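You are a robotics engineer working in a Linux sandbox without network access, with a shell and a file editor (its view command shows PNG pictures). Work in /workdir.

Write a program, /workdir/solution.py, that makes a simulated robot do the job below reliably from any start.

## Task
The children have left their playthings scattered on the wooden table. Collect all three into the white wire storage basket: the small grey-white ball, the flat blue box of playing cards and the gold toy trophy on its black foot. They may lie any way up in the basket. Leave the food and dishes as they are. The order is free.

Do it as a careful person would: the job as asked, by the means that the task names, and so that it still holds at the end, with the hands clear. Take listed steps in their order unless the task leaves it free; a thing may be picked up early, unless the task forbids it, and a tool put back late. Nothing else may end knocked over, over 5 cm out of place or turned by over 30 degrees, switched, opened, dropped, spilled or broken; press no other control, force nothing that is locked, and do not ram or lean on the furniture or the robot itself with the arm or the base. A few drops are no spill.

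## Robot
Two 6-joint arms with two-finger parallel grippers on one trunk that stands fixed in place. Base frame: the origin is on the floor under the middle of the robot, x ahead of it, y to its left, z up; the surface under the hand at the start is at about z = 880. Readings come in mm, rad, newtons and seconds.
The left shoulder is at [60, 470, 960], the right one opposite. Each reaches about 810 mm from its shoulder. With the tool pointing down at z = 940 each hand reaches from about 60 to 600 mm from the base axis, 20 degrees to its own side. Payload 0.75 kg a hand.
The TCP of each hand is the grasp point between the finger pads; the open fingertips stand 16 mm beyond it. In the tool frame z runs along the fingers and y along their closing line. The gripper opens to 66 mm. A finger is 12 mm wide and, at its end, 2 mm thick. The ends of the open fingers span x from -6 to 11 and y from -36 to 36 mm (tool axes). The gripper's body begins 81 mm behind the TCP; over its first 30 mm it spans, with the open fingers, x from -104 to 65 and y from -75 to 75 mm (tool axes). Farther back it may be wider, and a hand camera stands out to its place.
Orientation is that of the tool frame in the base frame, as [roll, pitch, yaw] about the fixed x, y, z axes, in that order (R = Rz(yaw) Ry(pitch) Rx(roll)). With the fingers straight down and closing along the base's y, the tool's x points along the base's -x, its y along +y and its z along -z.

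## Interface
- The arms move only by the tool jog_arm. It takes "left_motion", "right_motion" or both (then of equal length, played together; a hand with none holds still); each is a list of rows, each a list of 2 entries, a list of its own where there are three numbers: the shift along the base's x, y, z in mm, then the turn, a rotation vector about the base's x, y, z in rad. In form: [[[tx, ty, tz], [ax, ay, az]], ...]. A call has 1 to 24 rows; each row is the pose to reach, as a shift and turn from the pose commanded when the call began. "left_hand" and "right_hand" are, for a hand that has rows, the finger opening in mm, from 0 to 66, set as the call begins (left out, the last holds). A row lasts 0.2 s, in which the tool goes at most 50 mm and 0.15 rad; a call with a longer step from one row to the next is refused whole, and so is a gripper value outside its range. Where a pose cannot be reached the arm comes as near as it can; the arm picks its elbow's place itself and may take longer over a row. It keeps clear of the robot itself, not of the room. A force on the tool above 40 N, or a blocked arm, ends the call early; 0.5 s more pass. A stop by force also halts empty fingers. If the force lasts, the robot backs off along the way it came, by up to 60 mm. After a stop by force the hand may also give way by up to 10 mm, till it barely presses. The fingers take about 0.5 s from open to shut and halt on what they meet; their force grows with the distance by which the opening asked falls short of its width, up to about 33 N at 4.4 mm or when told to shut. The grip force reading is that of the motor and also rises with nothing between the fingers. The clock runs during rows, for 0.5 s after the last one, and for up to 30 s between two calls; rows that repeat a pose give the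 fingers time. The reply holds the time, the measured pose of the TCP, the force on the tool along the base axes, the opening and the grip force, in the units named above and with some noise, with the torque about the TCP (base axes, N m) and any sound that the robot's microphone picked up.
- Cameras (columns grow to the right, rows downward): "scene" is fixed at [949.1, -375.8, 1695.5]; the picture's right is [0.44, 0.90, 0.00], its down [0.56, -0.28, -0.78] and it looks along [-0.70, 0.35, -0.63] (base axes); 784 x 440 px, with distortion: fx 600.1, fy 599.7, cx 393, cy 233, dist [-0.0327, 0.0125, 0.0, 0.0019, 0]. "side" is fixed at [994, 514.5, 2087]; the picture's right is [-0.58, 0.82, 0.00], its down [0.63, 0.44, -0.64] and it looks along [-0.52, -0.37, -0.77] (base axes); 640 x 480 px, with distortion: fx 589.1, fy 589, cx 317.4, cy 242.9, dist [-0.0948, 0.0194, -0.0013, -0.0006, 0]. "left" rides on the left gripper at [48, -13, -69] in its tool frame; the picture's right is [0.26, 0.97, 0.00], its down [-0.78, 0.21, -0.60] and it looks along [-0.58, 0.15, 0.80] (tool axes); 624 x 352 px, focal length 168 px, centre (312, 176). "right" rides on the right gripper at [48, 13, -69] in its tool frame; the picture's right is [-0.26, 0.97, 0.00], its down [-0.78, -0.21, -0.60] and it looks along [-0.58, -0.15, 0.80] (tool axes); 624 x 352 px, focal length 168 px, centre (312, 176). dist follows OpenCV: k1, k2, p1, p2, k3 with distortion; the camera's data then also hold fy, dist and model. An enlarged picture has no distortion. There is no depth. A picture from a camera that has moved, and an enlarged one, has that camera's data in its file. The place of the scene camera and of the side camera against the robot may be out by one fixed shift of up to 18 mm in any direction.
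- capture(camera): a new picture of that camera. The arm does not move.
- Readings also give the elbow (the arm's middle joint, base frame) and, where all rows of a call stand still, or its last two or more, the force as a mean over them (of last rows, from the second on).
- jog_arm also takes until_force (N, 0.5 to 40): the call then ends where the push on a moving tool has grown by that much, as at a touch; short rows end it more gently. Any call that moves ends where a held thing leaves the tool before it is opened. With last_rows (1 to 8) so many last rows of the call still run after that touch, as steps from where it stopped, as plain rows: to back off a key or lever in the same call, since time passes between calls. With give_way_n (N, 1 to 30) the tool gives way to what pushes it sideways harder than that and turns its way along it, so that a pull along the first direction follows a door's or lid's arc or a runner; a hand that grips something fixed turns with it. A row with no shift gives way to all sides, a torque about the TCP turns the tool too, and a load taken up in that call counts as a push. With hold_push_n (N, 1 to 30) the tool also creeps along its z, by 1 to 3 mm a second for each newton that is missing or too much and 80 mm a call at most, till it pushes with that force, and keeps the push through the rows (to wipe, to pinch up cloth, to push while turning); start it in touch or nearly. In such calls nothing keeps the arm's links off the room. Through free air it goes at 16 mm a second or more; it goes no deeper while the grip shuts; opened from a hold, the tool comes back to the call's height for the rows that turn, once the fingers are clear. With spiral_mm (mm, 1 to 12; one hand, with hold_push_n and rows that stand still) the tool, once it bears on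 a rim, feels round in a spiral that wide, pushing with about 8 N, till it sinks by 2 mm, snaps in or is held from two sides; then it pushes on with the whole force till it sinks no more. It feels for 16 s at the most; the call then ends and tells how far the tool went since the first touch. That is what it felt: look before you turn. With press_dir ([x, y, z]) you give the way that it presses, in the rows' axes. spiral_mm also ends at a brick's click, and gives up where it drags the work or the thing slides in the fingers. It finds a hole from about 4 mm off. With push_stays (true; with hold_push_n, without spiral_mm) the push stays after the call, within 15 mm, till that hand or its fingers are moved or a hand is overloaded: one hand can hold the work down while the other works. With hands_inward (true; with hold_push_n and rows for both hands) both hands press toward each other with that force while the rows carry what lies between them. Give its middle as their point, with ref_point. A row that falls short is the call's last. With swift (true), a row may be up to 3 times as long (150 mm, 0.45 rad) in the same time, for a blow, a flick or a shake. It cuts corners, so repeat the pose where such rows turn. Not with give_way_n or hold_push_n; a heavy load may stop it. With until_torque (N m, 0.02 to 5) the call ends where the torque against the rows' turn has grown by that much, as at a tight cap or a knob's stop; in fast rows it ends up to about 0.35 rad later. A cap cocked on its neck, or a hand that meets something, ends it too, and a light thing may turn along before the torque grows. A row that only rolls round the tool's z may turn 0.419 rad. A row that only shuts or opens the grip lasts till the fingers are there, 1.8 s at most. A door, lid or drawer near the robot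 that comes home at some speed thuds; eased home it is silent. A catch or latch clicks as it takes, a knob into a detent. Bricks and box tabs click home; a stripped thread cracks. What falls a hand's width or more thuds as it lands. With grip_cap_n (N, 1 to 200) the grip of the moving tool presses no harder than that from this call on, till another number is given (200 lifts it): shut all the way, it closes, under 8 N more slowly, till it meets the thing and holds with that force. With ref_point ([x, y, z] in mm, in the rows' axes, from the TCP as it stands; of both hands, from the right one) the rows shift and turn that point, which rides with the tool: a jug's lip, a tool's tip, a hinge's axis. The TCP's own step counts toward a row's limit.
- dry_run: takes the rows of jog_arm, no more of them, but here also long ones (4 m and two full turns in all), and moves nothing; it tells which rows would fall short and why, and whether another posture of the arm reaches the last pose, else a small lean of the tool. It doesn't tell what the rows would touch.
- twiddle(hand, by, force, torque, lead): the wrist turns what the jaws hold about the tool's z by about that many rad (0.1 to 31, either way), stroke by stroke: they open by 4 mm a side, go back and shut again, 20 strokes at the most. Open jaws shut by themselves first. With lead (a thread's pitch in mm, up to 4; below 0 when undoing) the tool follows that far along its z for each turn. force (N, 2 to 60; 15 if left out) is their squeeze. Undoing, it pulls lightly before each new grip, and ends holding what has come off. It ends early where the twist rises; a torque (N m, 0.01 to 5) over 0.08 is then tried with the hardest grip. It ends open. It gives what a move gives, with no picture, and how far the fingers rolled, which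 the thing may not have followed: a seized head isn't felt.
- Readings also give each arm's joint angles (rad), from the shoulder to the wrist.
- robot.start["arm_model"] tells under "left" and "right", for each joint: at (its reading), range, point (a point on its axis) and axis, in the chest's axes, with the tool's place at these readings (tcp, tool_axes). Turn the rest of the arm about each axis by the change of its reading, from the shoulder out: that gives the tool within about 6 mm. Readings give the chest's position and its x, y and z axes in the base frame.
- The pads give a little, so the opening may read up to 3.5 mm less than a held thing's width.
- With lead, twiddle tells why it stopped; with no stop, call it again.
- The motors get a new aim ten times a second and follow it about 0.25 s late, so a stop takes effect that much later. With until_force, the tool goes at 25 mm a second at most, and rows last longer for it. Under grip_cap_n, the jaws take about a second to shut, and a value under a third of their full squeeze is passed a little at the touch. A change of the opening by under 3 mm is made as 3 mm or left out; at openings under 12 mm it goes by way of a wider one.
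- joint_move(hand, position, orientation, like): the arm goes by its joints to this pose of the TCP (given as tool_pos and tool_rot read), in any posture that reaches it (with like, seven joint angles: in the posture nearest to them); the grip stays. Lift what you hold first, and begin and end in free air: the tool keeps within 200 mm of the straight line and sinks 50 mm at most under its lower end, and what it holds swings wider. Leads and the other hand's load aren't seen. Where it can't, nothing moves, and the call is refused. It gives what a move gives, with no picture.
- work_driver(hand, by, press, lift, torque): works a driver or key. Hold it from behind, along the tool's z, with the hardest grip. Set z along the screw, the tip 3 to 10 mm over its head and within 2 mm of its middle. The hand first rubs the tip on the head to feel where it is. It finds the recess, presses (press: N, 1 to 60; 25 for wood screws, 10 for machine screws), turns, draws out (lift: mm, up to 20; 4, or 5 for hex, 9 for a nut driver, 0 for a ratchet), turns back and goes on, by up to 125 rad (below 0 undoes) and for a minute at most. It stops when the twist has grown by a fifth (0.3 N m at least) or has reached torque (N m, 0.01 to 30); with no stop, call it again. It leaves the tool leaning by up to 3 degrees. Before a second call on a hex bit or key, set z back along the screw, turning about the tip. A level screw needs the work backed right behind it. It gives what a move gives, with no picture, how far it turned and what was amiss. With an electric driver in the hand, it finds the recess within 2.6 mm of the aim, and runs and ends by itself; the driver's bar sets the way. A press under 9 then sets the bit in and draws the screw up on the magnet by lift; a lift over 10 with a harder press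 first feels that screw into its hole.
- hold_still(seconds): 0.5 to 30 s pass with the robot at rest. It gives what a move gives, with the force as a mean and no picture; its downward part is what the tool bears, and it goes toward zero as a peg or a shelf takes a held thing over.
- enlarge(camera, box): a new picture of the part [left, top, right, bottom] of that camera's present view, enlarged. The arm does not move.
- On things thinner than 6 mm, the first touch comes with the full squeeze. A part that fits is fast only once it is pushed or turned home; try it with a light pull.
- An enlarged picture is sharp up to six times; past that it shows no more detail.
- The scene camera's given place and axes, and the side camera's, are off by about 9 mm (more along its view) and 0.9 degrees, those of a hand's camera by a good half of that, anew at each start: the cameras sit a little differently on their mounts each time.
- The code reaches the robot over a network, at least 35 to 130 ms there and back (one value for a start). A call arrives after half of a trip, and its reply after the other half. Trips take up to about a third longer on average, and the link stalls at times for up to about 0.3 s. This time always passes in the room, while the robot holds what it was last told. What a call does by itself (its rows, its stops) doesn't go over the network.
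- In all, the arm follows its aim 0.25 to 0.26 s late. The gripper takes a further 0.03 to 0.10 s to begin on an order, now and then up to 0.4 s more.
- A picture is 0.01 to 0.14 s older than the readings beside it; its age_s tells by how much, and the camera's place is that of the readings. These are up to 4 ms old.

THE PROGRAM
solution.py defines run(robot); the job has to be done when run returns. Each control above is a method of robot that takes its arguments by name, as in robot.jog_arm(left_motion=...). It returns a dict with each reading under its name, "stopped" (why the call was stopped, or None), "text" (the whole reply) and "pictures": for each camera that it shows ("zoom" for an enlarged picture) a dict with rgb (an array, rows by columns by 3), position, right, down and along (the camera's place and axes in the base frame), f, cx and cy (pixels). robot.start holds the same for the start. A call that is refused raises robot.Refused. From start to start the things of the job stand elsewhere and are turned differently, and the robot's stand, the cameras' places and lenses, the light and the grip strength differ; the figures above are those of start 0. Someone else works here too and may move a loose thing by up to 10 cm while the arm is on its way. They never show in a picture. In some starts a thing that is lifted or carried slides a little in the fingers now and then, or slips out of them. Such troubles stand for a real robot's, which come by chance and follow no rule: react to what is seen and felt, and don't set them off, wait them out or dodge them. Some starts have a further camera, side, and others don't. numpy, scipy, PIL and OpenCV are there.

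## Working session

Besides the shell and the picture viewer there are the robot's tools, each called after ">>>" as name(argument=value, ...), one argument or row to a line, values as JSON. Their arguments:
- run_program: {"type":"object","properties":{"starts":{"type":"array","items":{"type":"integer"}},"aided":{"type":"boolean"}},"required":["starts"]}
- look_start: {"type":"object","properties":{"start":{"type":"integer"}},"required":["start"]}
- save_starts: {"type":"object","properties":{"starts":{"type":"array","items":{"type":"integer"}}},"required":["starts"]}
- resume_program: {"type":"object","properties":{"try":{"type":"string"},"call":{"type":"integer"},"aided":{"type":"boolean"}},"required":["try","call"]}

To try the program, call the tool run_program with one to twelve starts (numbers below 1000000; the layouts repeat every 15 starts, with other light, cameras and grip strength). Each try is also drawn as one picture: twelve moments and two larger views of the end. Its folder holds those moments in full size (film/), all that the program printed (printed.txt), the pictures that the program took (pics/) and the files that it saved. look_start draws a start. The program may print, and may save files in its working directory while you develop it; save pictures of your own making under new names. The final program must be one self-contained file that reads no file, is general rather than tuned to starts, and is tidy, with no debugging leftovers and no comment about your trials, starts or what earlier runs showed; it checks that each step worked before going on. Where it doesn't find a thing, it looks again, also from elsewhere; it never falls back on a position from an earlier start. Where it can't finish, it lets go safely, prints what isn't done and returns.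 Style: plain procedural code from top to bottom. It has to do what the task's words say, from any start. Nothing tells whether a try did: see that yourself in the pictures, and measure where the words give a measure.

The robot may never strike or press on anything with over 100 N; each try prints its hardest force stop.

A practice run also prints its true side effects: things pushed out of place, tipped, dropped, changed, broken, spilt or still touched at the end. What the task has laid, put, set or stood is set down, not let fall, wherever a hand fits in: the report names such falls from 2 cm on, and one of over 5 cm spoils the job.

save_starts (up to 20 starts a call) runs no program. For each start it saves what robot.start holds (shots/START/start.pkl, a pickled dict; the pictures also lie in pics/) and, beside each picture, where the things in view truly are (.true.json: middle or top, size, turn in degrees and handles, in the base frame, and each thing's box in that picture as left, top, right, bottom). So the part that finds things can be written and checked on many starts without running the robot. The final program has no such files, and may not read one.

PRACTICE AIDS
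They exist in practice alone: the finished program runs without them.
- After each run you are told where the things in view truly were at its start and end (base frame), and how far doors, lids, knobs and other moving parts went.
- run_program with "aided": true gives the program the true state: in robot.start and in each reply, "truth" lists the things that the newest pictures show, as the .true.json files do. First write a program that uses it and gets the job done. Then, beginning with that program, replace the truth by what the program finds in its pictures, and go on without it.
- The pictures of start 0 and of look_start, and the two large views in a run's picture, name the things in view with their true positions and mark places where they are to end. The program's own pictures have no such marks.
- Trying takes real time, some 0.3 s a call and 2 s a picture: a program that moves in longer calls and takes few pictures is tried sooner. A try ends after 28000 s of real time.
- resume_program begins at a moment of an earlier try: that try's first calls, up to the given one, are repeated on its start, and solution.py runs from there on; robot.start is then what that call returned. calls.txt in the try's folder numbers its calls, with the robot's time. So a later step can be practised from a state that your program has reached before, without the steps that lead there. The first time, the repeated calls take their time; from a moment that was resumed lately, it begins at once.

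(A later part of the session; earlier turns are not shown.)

View /workdir/tmp/show.png

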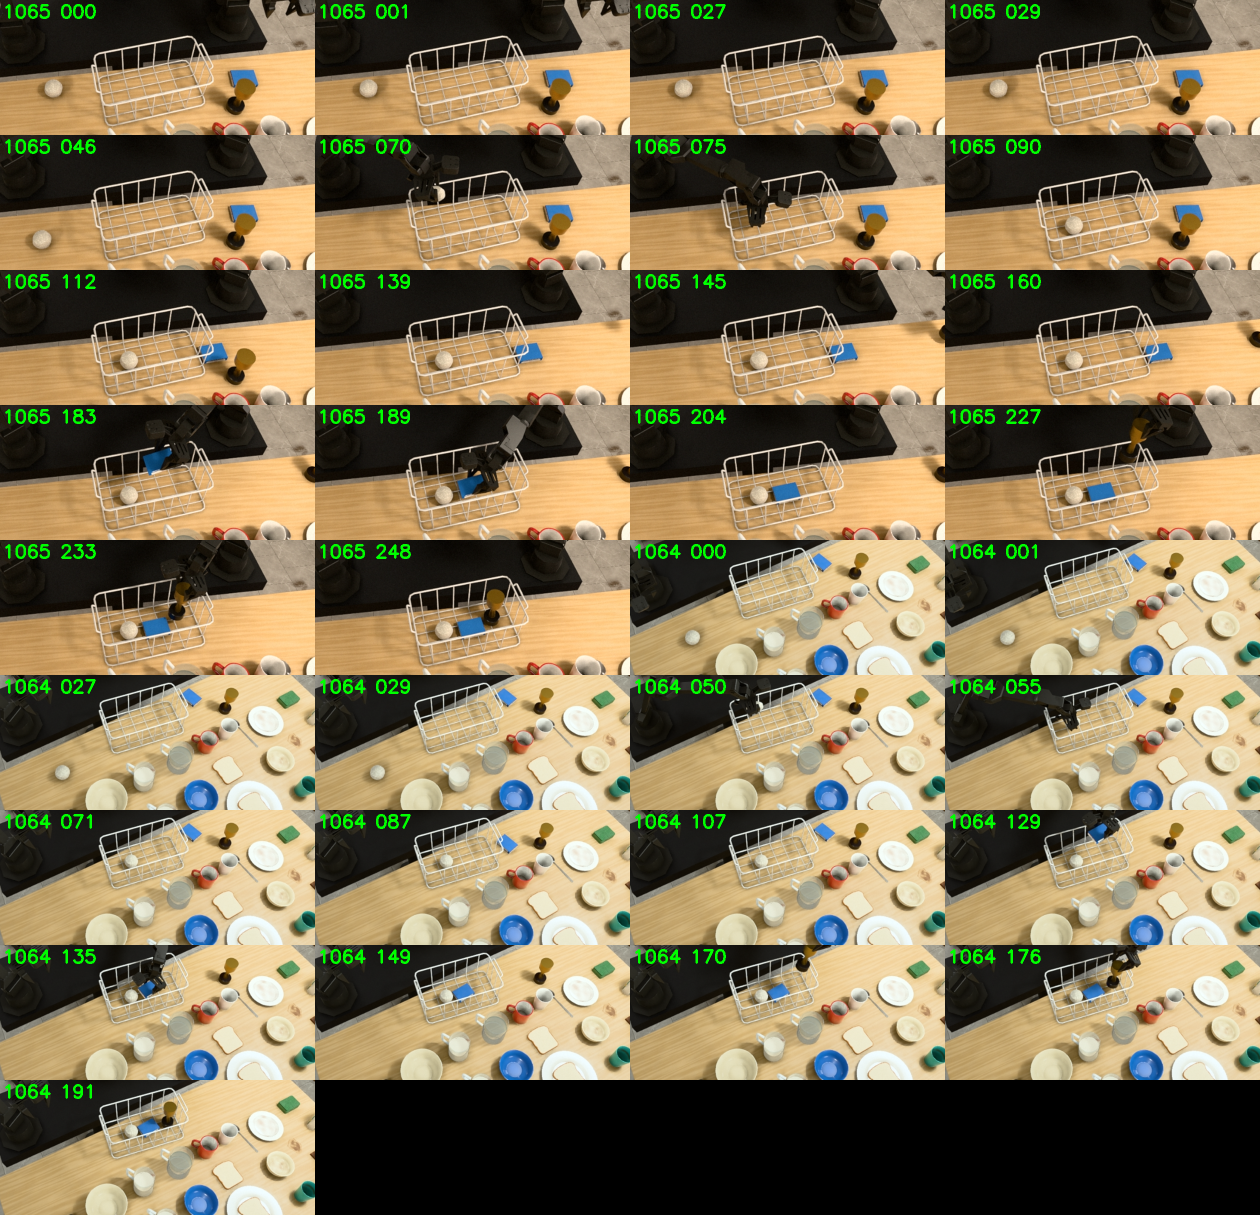

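>>> run_program(
  starts=[1072,1073,1074,1075,1076,1077,1078,1079,1080,1081,1082,1083],
)

```text
start 1072: the program ran to its end; ended at 237 s after 148 calls; force stops 0; side effects: none; picture: runs/035_start1072/film.png
truly, at the start (base frame, mm): dryer ball middle [358.0, -390.0, 911.0], turned 92.0 degrees; freezer basket middle [405.0, -50.0, 965.0], turned -180.0 degrees; playing card box middle [316.0, 242.0, 890.0], turned -62.0 degrees; trophy middle [440.0, 255.0, 955.0], turned 8.0 degrees; coffee cup middle [600.0, 290.0, 928.0], turned 90.0 degrees; kitchen scale tare button middle [604.0, -625.0, 899.0], slid to -0.0 (shut 0.0, open 2.0); table spoon middle [640.0, 380.0, 882.0], turned 95.0 degrees; mixing bowl middle [630.0, -350.0, 918.0], turned 90.0 degrees; used plate middle [640.0, 510.0, 891.0], turned 90.0 degrees
truly, at the end (base frame, mm): dryer ball middle [407.0, -139.0, 917.0], turned 153.0 degrees; freezer basket middle [405.0, -50.0, 965.0], turned 180.0 degrees; playing card box middle [409.0, -32.0, 896.0], turned 0.0 degrees; trophy middle [408.0, 72.0, 961.0], turned -82.0 degrees; coffee cup middle [600.0, 290.0, 928.0], turned 90.0 degrees
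truly, parts that move: kitchen scale tare button slides from 0 (shut) to 2 (open) mm: -0 at the start, -0 to -0 on the way, -0 at the end
All three toys are in the basket.

start 1073: the program ran to its end; ended at 270 s after 161 calls; force stops 0; side effects: none; picture: runs/035_start1073/film.png
truly, at the start (base frame, mm): dryer ball middle [494.0, -290.0, 911.0], turned -107.0 degrees; freezer basket middle [377.0, 16.0, 965.0], turned 9.0 degrees; playing card box middle [482.0, 338.0, 890.0], turned -177.0 degrees; trophy middle [510.0, 434.0, 955.0], turned 3.0 degrees; coffee cup middle [600.0, 340.0, 928.0], turned 90.0 degrees; table spoon middle [640.0, 430.0, 882.0], turned 95.0 degrees; used plate middle [640.0, 560.0, 891.0], turned 90.0 degrees; mixing bowl middle [630.0, -300.0, 918.0], turned 90.0 degrees
truly, at the end (base frame, mm): dryer ball middle [387.0, -57.0, 918.0], turned -29.0 degrees; freezer basket middle [377.0, 16.0, 965.0], turned 9.0 degrees; playing card box middle [375.0, 36.0, 896.0], turned -171.0 degrees; trophy middle [359.0, 127.0, 961.0], turned -90.0 degrees; coffee cup middle [600.0, 340.0, 928.0], turned 90.0 degrees
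truly, parts that move: kitchen scale tare button slides from 0 (shut) to 2 (open) mm: -0 at the start, -0 to -0 on the way, -0 at the end
All three toys are in the basket.

start 1074: the program ran to its end; ended at 249 s after 154 calls; force stops 0; side effects: none; picture: runs/035_start1074/film.png
truly, at the start (base frame, mm): dryer ball middle [484.0, -246.0, 911.0], turned 131.0 degrees; freezer basket middle [364.0, 67.0, 965.0], turned -171.0 degrees; playing card box middle [354.0, 395.0, 890.0], turned -56.0 degrees; trophy middle [487.0, 458.0, 955.0], turned 116.0 degrees; coffee cup middle [600.0, 390.0, 928.0], turned 90.0 degrees; kitchen scale tare button middle [604.0, -525.0, 899.0], slid to -0.0 (shut 0.0, open 2.0); table spoon middle [640.0, 480.0, 882.0], turned 95.0 degrees; red mug middle [598.0, 263.0, 926.0], turned -90.0 degrees
truly, at the end (base frame, mm): dryer ball middle [374.0, -3.0, 917.0], turned -160.0 degrees; freezer basket middle [364.0, 67.0, 965.0], turned -171.0 degrees; playing card box middle [358.0, 96.0, 896.0], turned -156.0 degrees; trophy middle [346.0, 188.0, 961.0], turned 68.0 degrees; coffee cup middle [600.0, 390.0, 928.0], turned 90.0 degrees
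truly, parts that move: kitchen scale tare button slides from 0 (shut) to 2 (open) mm: -0 at the start, -0 to -0 on the way, -0 at the end
All three toys are in the basket.

start 1075: the program ran to its end; ended at 238 s after 144 calls; force stops 0; side effects: none; picture: runs/035_start1075/film.png
truly, at the start (base frame, mm): dryer ball middle [339.0, -446.0, 911.0], turned 5.0 degrees; freezer basket middle [374.0, -62.0, 965.0], turned -1.0 degrees; playing card box middle [317.0, 359.0, 890.0], turned 13.0 degrees; trophy middle [492.0, 271.0, 955.0], turned 74.0 degrees; coffee cup middle [600.0, 290.0, 928.0], turned 90.0 degrees; mixing bowl middle [630.0, -350.0, 918.0], turned 90.0 degrees; kitchen scale tare button middle [604.0, -625.0, 899.0], slid to -0.0 (shut 0.0, open 2.0); table spoon middle [640.0, 380.0, 882.0], turned 95.0 degrees; used plate middle [640.0, 510.0, 891.0], turned 90.0 degrees
truly, at the end (base frame, mm): dryer ball middle [374.0, -150.0, 917.0], turned 80.0 degrees; freezer basket middle [374.0, -62.0, 965.0], turned -1.0 degrees; playing card box middle [373.0, -52.0, 896.0], turned -1.0 degrees; trophy middle [377.0, 50.0, 961.0], turned -32.0 degrees; coffee cup middle [600.0, 290.0, 928.0], turned 90.0 degrees
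truly, parts that move: kitchen scale tare button slides from 0 (shut) to 2 (open) mm: -0 at the start, -0 to -0 on the way, -0 at the end
All three toys are in the basket.

start 1076: the program ran to its end; ended at 220 s after 142 calls; force stops 0; side effects: none; picture: runs/035_start1076/film.png
truly, at the start (base frame, mm): dryer ball middle [327.0, -314.0, 911.0], turned -107.0 degrees; freezer basket middle [405.0, 0.0, 965.0], turned -180.0 degrees; playing card box middle [363.0, 377.0, 890.0], turned -106.0 degrees; trophy middle [469.0, 366.0, 955.0], turned 60.0 degrees; coffee cup middle [600.0, 340.0, 928.0], turned 90.0 degrees; table spoon middle [640.0, 430.0, 882.0], turned 95.0 degrees; used plate middle [640.0, 560.0, 891.0], turned 90.0 degrees; mixing bowl middle [630.0, -300.0, 918.0], turned 90.0 degrees
truly, at the end (base frame, mm): dryer ball middle [404.0, -60.0, 917.0], turned -47.0 degrees; freezer basket middle [405.0, 0.0, 965.0], turned 180.0 degrees; playing card box middle [404.0, 29.0, 896.0], turned 180.0 degrees; trophy middle [403.0, 122.0, 961.0], turned 13.0 degrees; coffee cup middle [600.0, 340.0, 928.0], turned 90.0 degrees
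truly, parts that move: kitchen scale tare button slides from 0 (shut) to 2 (open) mm: -0 at the start, -0 to -0 on the way, -0 at the end
All three toys are in the basket.

start 1077: the program ran to its end; ended at 233 s after 150 calls; force stops 0; side effects: none; picture: runs/035_start1077/film.png
truly, at the start (base frame, mm): dryer ball middle [436.0, -297.0, 911.0], turned -100.0 degrees; freezer basket middle [455.0, 0.0, 965.0], turned -180.0 degrees; playing card box middle [388.0, 433.0, 890.0], turned 17.0 degrees; trophy middle [380.0, 317.0, 955.0], turned -172.0 degrees; coffee cup middle [650.0, 340.0, 928.0], turned 90.0 degrees
truly, at the end (base frame, mm): dryer ball middle [455.0, -69.0, 917.0], turned -31.0 degrees; freezer basket middle [455.0, 0.0, 965.0], turned 180.0 degrees; playing card box middle [457.0, 34.0, 896.0], turned 1.0 degrees; trophy middle [436.0, 121.0, 961.0], turned 144.0 degrees
truly, parts that move: kitchen scale tare button slides from 0 (shut) to 2 (open) mm: -0 at the start, -0 to -0 on the way, -0 at the end
All three toys are in the basket.

start 1078: the program ran to its end; ended at 222 s after 138 calls; force stops 0; side effects: none; picture: runs/035_start1078/film.png
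truly, at the start (base frame, mm): dryer ball middle [438.0, -217.0, 911.0], turned 42.0 degrees; freezer basket middle [405.0, 50.0, 965.0], turned -180.0 degrees; playing card box middle [367.0, 473.0, 890.0], turned 121.0 degrees; trophy middle [495.0, 314.0, 955.0], turned -172.0 degrees; coffee cup middle [600.0, 390.0, 928.0], turned 90.0 degrees; kitchen scale tare button middle [604.0, -525.0, 899.0], slid to -0.0 (shut 0.0, open 2.0); table spoon middle [640.0, 480.0, 882.0], turned 95.0 degrees; red mug middle [598.0, 263.0, 926.0], turned -90.0 degrees
truly, at the end (base frame, mm): dryer ball middle [408.0, -20.0, 917.0], turned 101.0 degrees; freezer basket middle [405.0, 50.0, 965.0], turned -180.0 degrees; playing card box middle [403.0, 68.0, 896.0], turned -1.0 degrees; trophy middle [405.0, 161.0, 961.0], turned 158.0 degrees; coffee cup middle [600.0, 390.0, 928.0], turned 90.0 degrees
truly, parts that move: kitchen scale tare button slides from 0 (shut) to 2 (open) mm: -0 at the start, -0 to -0 on the way, -0 at the end
All three toys are in the basket.

start 1079: the program ran to its end; ended at 226 s after 151 calls; force stops 0; side effects: none; picture: runs/035_start1079/film.png
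truly, at the start (base frame, mm): dryer ball middle [421.0, -368.0, 911.0], turned -109.0 degrees; freezer basket middle [370.0, 67.0, 965.0], turned 170.0 degrees; playing card box middle [346.0, 368.0, 890.0], turned 104.0 degrees; trophy middle [486.0, 478.0, 955.0], turned 91.0 degrees; coffee cup middle [600.0, 390.0, 928.0], turned 90.0 degrees; kitchen scale tare button middle [604.0, -525.0, 899.0], slid to -0.0 (shut 0.0, open 2.0); table spoon middle [640.0, 480.0, 882.0], turned 95.0 degrees; red mug middle [598.0, 263.0, 926.0], turned -90.0 degrees
truly, at the end (base frame, mm): dryer ball middle [357.0, -13.0, 917.0], turned -75.0 degrees; freezer basket middle [370.0, 67.0, 965.0], turned 170.0 degrees; playing card box middle [371.0, 85.0, 896.0], turned -10.0 degrees; trophy middle [392.0, 185.0, 961.0], turned 126.0 degrees
truly, parts that move: kitchen scale tare button slides from 0 (shut) to 2 (open) mm: -0 at the start, -0 to -0 on the way, -0 at the end
All three toys are in the basket.

start 1080: the program ran to its end; ended at 240 s after 147 calls; force stops 0; side effects: none; picture: runs/035_start1080/film.png
truly, at the start (base frame, mm): dryer ball middle [342.0, -303.0, 911.0], turned 163.0 degrees; freezer basket middle [378.0, 46.0, 965.0], turned 6.0 degrees; playing card box middle [376.0, 403.0, 890.0], turned -6.0 degrees; trophy middle [481.0, 332.0, 955.0], turned -136.0 degrees; coffee cup middle [600.0, 390.0, 928.0], turned 90.0 degrees; kitchen scale tare button middle [604.0, -525.0, 899.0], slid to -0.0 (shut 0.0, open 2.0); table spoon middle [640.0, 480.0, 882.0], turned 95.0 degrees; red mug middle [598.0, 263.0, 926.0], turned -90.0 degrees
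truly, at the end (base frame, mm): dryer ball middle [388.0, -35.0, 917.0], turned -145.0 degrees; freezer basket middle [378.0, 46.0, 965.0], turned 6.0 degrees; playing card box middle [374.0, 65.0, 896.0], turned 6.0 degrees; trophy middle [367.0, 157.0, 961.0], turned 140.0 degrees; coffee cup middle [600.0, 390.0, 928.0], turned 90.0 degrees
truly, parts that move: kitchen scale tare button slides from 0 (shut) to 2 (open) mm: -0 at the start, -0 to -0 on the way, -0 at the end
All three toys are in the basket.

start 1081: the program ran to its end; ended at 281 s after 182 calls; force stops 0; side effects: none; picture: runs/035_start1081/film.png
truly, at the start (base frame, mm): dryer ball middle [443.0, -366.0, 911.0], turned 83.0 degrees; freezer basket middle [405.0, -100.0, 965.0], turned -180.0 degrees; playing card box middle [376.0, 210.0, 890.0], turned 61.0 degrees; trophy middle [382.0, 306.0, 955.0], turned -84.0 degrees; mixing bowl middle [630.0, -400.0, 918.0], turned 90.0 degrees; used plate middle [640.0, 460.0, 891.0], turned 90.0 degrees; table sponge middle [600.0, 650.0, 896.0]; table spoon middle [640.0, 330.0, 882.0], turned 95.0 degrees; coffee cup middle [600.0, 240.0, 928.0], turned 90.0 degrees
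truly, at the end (base frame, mm): dryer ball middle [407.0, -185.0, 917.0], turned -98.0 degrees; freezer basket middle [405.0, -100.0, 965.0], turned -180.0 degrees; playing card box middle [426.0, -80.0, 896.0], turned 14.0 degrees; trophy middle [403.0, 12.0, 961.0], turned 21.0 degrees
All three toys are in the basket.

start 1082: the program ran to its end; ended at 247 s after 154 calls; force stops 0; side effects: none; picture: runs/035_start1082/film.png
truly, at the start (base frame, mm): dryer ball middle [358.0, -269.0, 911.0], turned 68.0 degrees; freezer basket middle [405.0, 50.0, 965.0], turned -180.0 degrees; playing card box middle [362.0, 332.0, 890.0], turned -64.0 degrees; trophy middle [428.0, 481.0, 955.0], turned 152.0 degrees; coffee cup middle [600.0, 390.0, 928.0], turned 90.0 degrees; kitchen scale tare button middle [604.0, -525.0, 899.0], slid to -0.0 (shut 0.0, open 2.0); table spoon middle [640.0, 480.0, 882.0], turned 95.0 degrees; red mug middle [598.0, 263.0, 926.0], turned -90.0 degrees
truly, at the end (base frame, mm): dryer ball middle [406.0, -22.0, 917.0], turned 128.0 degrees; freezer basket middle [405.0, 50.0, 965.0], turned -180.0 degrees; playing card box middle [408.0, 70.0, 896.0], turned 0.0 degrees; trophy middle [404.0, 179.0, 961.0], turned 64.0 degrees; coffee cup middle [600.0, 390.0, 928.0], turned 90.0 degrees
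truly, parts that move: kitchen scale tare button slides from 0 (shut) to 2 (open) mm: -0 at the start, -0 to -0 on the way, -0 at the end
All three toys are in the basket.

start 1083: the program ran to its end; ended at 228 s after 153 calls; force stops 0; side effects: none; picture: runs/035_start1083/film.png
truly, at the start (base frame, mm): dryer ball middle [385.0, -481.0, 911.0], turned -27.0 degrees; freezer basket middle [374.0, -84.0, 965.0], turned -168.0 degrees; playing card box middle [314.0, 364.0, 890.0], turned 23.0 degrees; trophy middle [428.0, 340.0, 955.0], turned 45.0 degrees; coffee cup middle [600.0, 290.0, 928.0], turned 90.0 degrees; kitchen scale tare button middle [604.0, -625.0, 899.0], slid to -0.0 (shut 0.0, open 2.0); mixing bowl middle [630.0, -350.0, 918.0], turned 90.0 degrees; table spoon middle [640.0, 380.0, 882.0], turned 95.0 degrees; used plate middle [640.0, 510.0, 891.0], turned 90.0 degrees
truly, at the end (base frame, mm): dryer ball middle [391.0, -170.0, 917.0], turned 60.0 degrees; freezer basket middle [374.0, -84.0, 965.0], turned -168.0 degrees; playing card box middle [370.0, -74.0, 896.0], turned 11.0 degrees; trophy middle [354.0, 13.0, 961.0], turned -1.0 degrees
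truly, parts that move: kitchen scale tare button slides from 0 (shut) to 2 (open) mm: -0 at the start, -0 to -0 on the way, -0 at the end
All three toys are in the basket.
```

```bash
cd /workdir && cmp core.py solution.py && echo same; grep -nE '^(import|from) |open\(|pickle|truth|print\(|sleep|TODO|start [0-9]|run [0-9]' solution.py; wc -l solution.py
```

```text
same
9:import cv2
10:import numpy as np
11:from numpy.linalg import inv, norm
12:from scipy.optimize import least_squares
13:from scipy.spatial import KDTree
14:from scipy.spatial.transform import Rotation
1340:        print("Not done: the basket could not be located, so no toy has been moved.")
1357:    print("Not done: not seen in the basket: " + ", ".join(left) if left else "All three toys are in the basket.")
1357 solution.py
```

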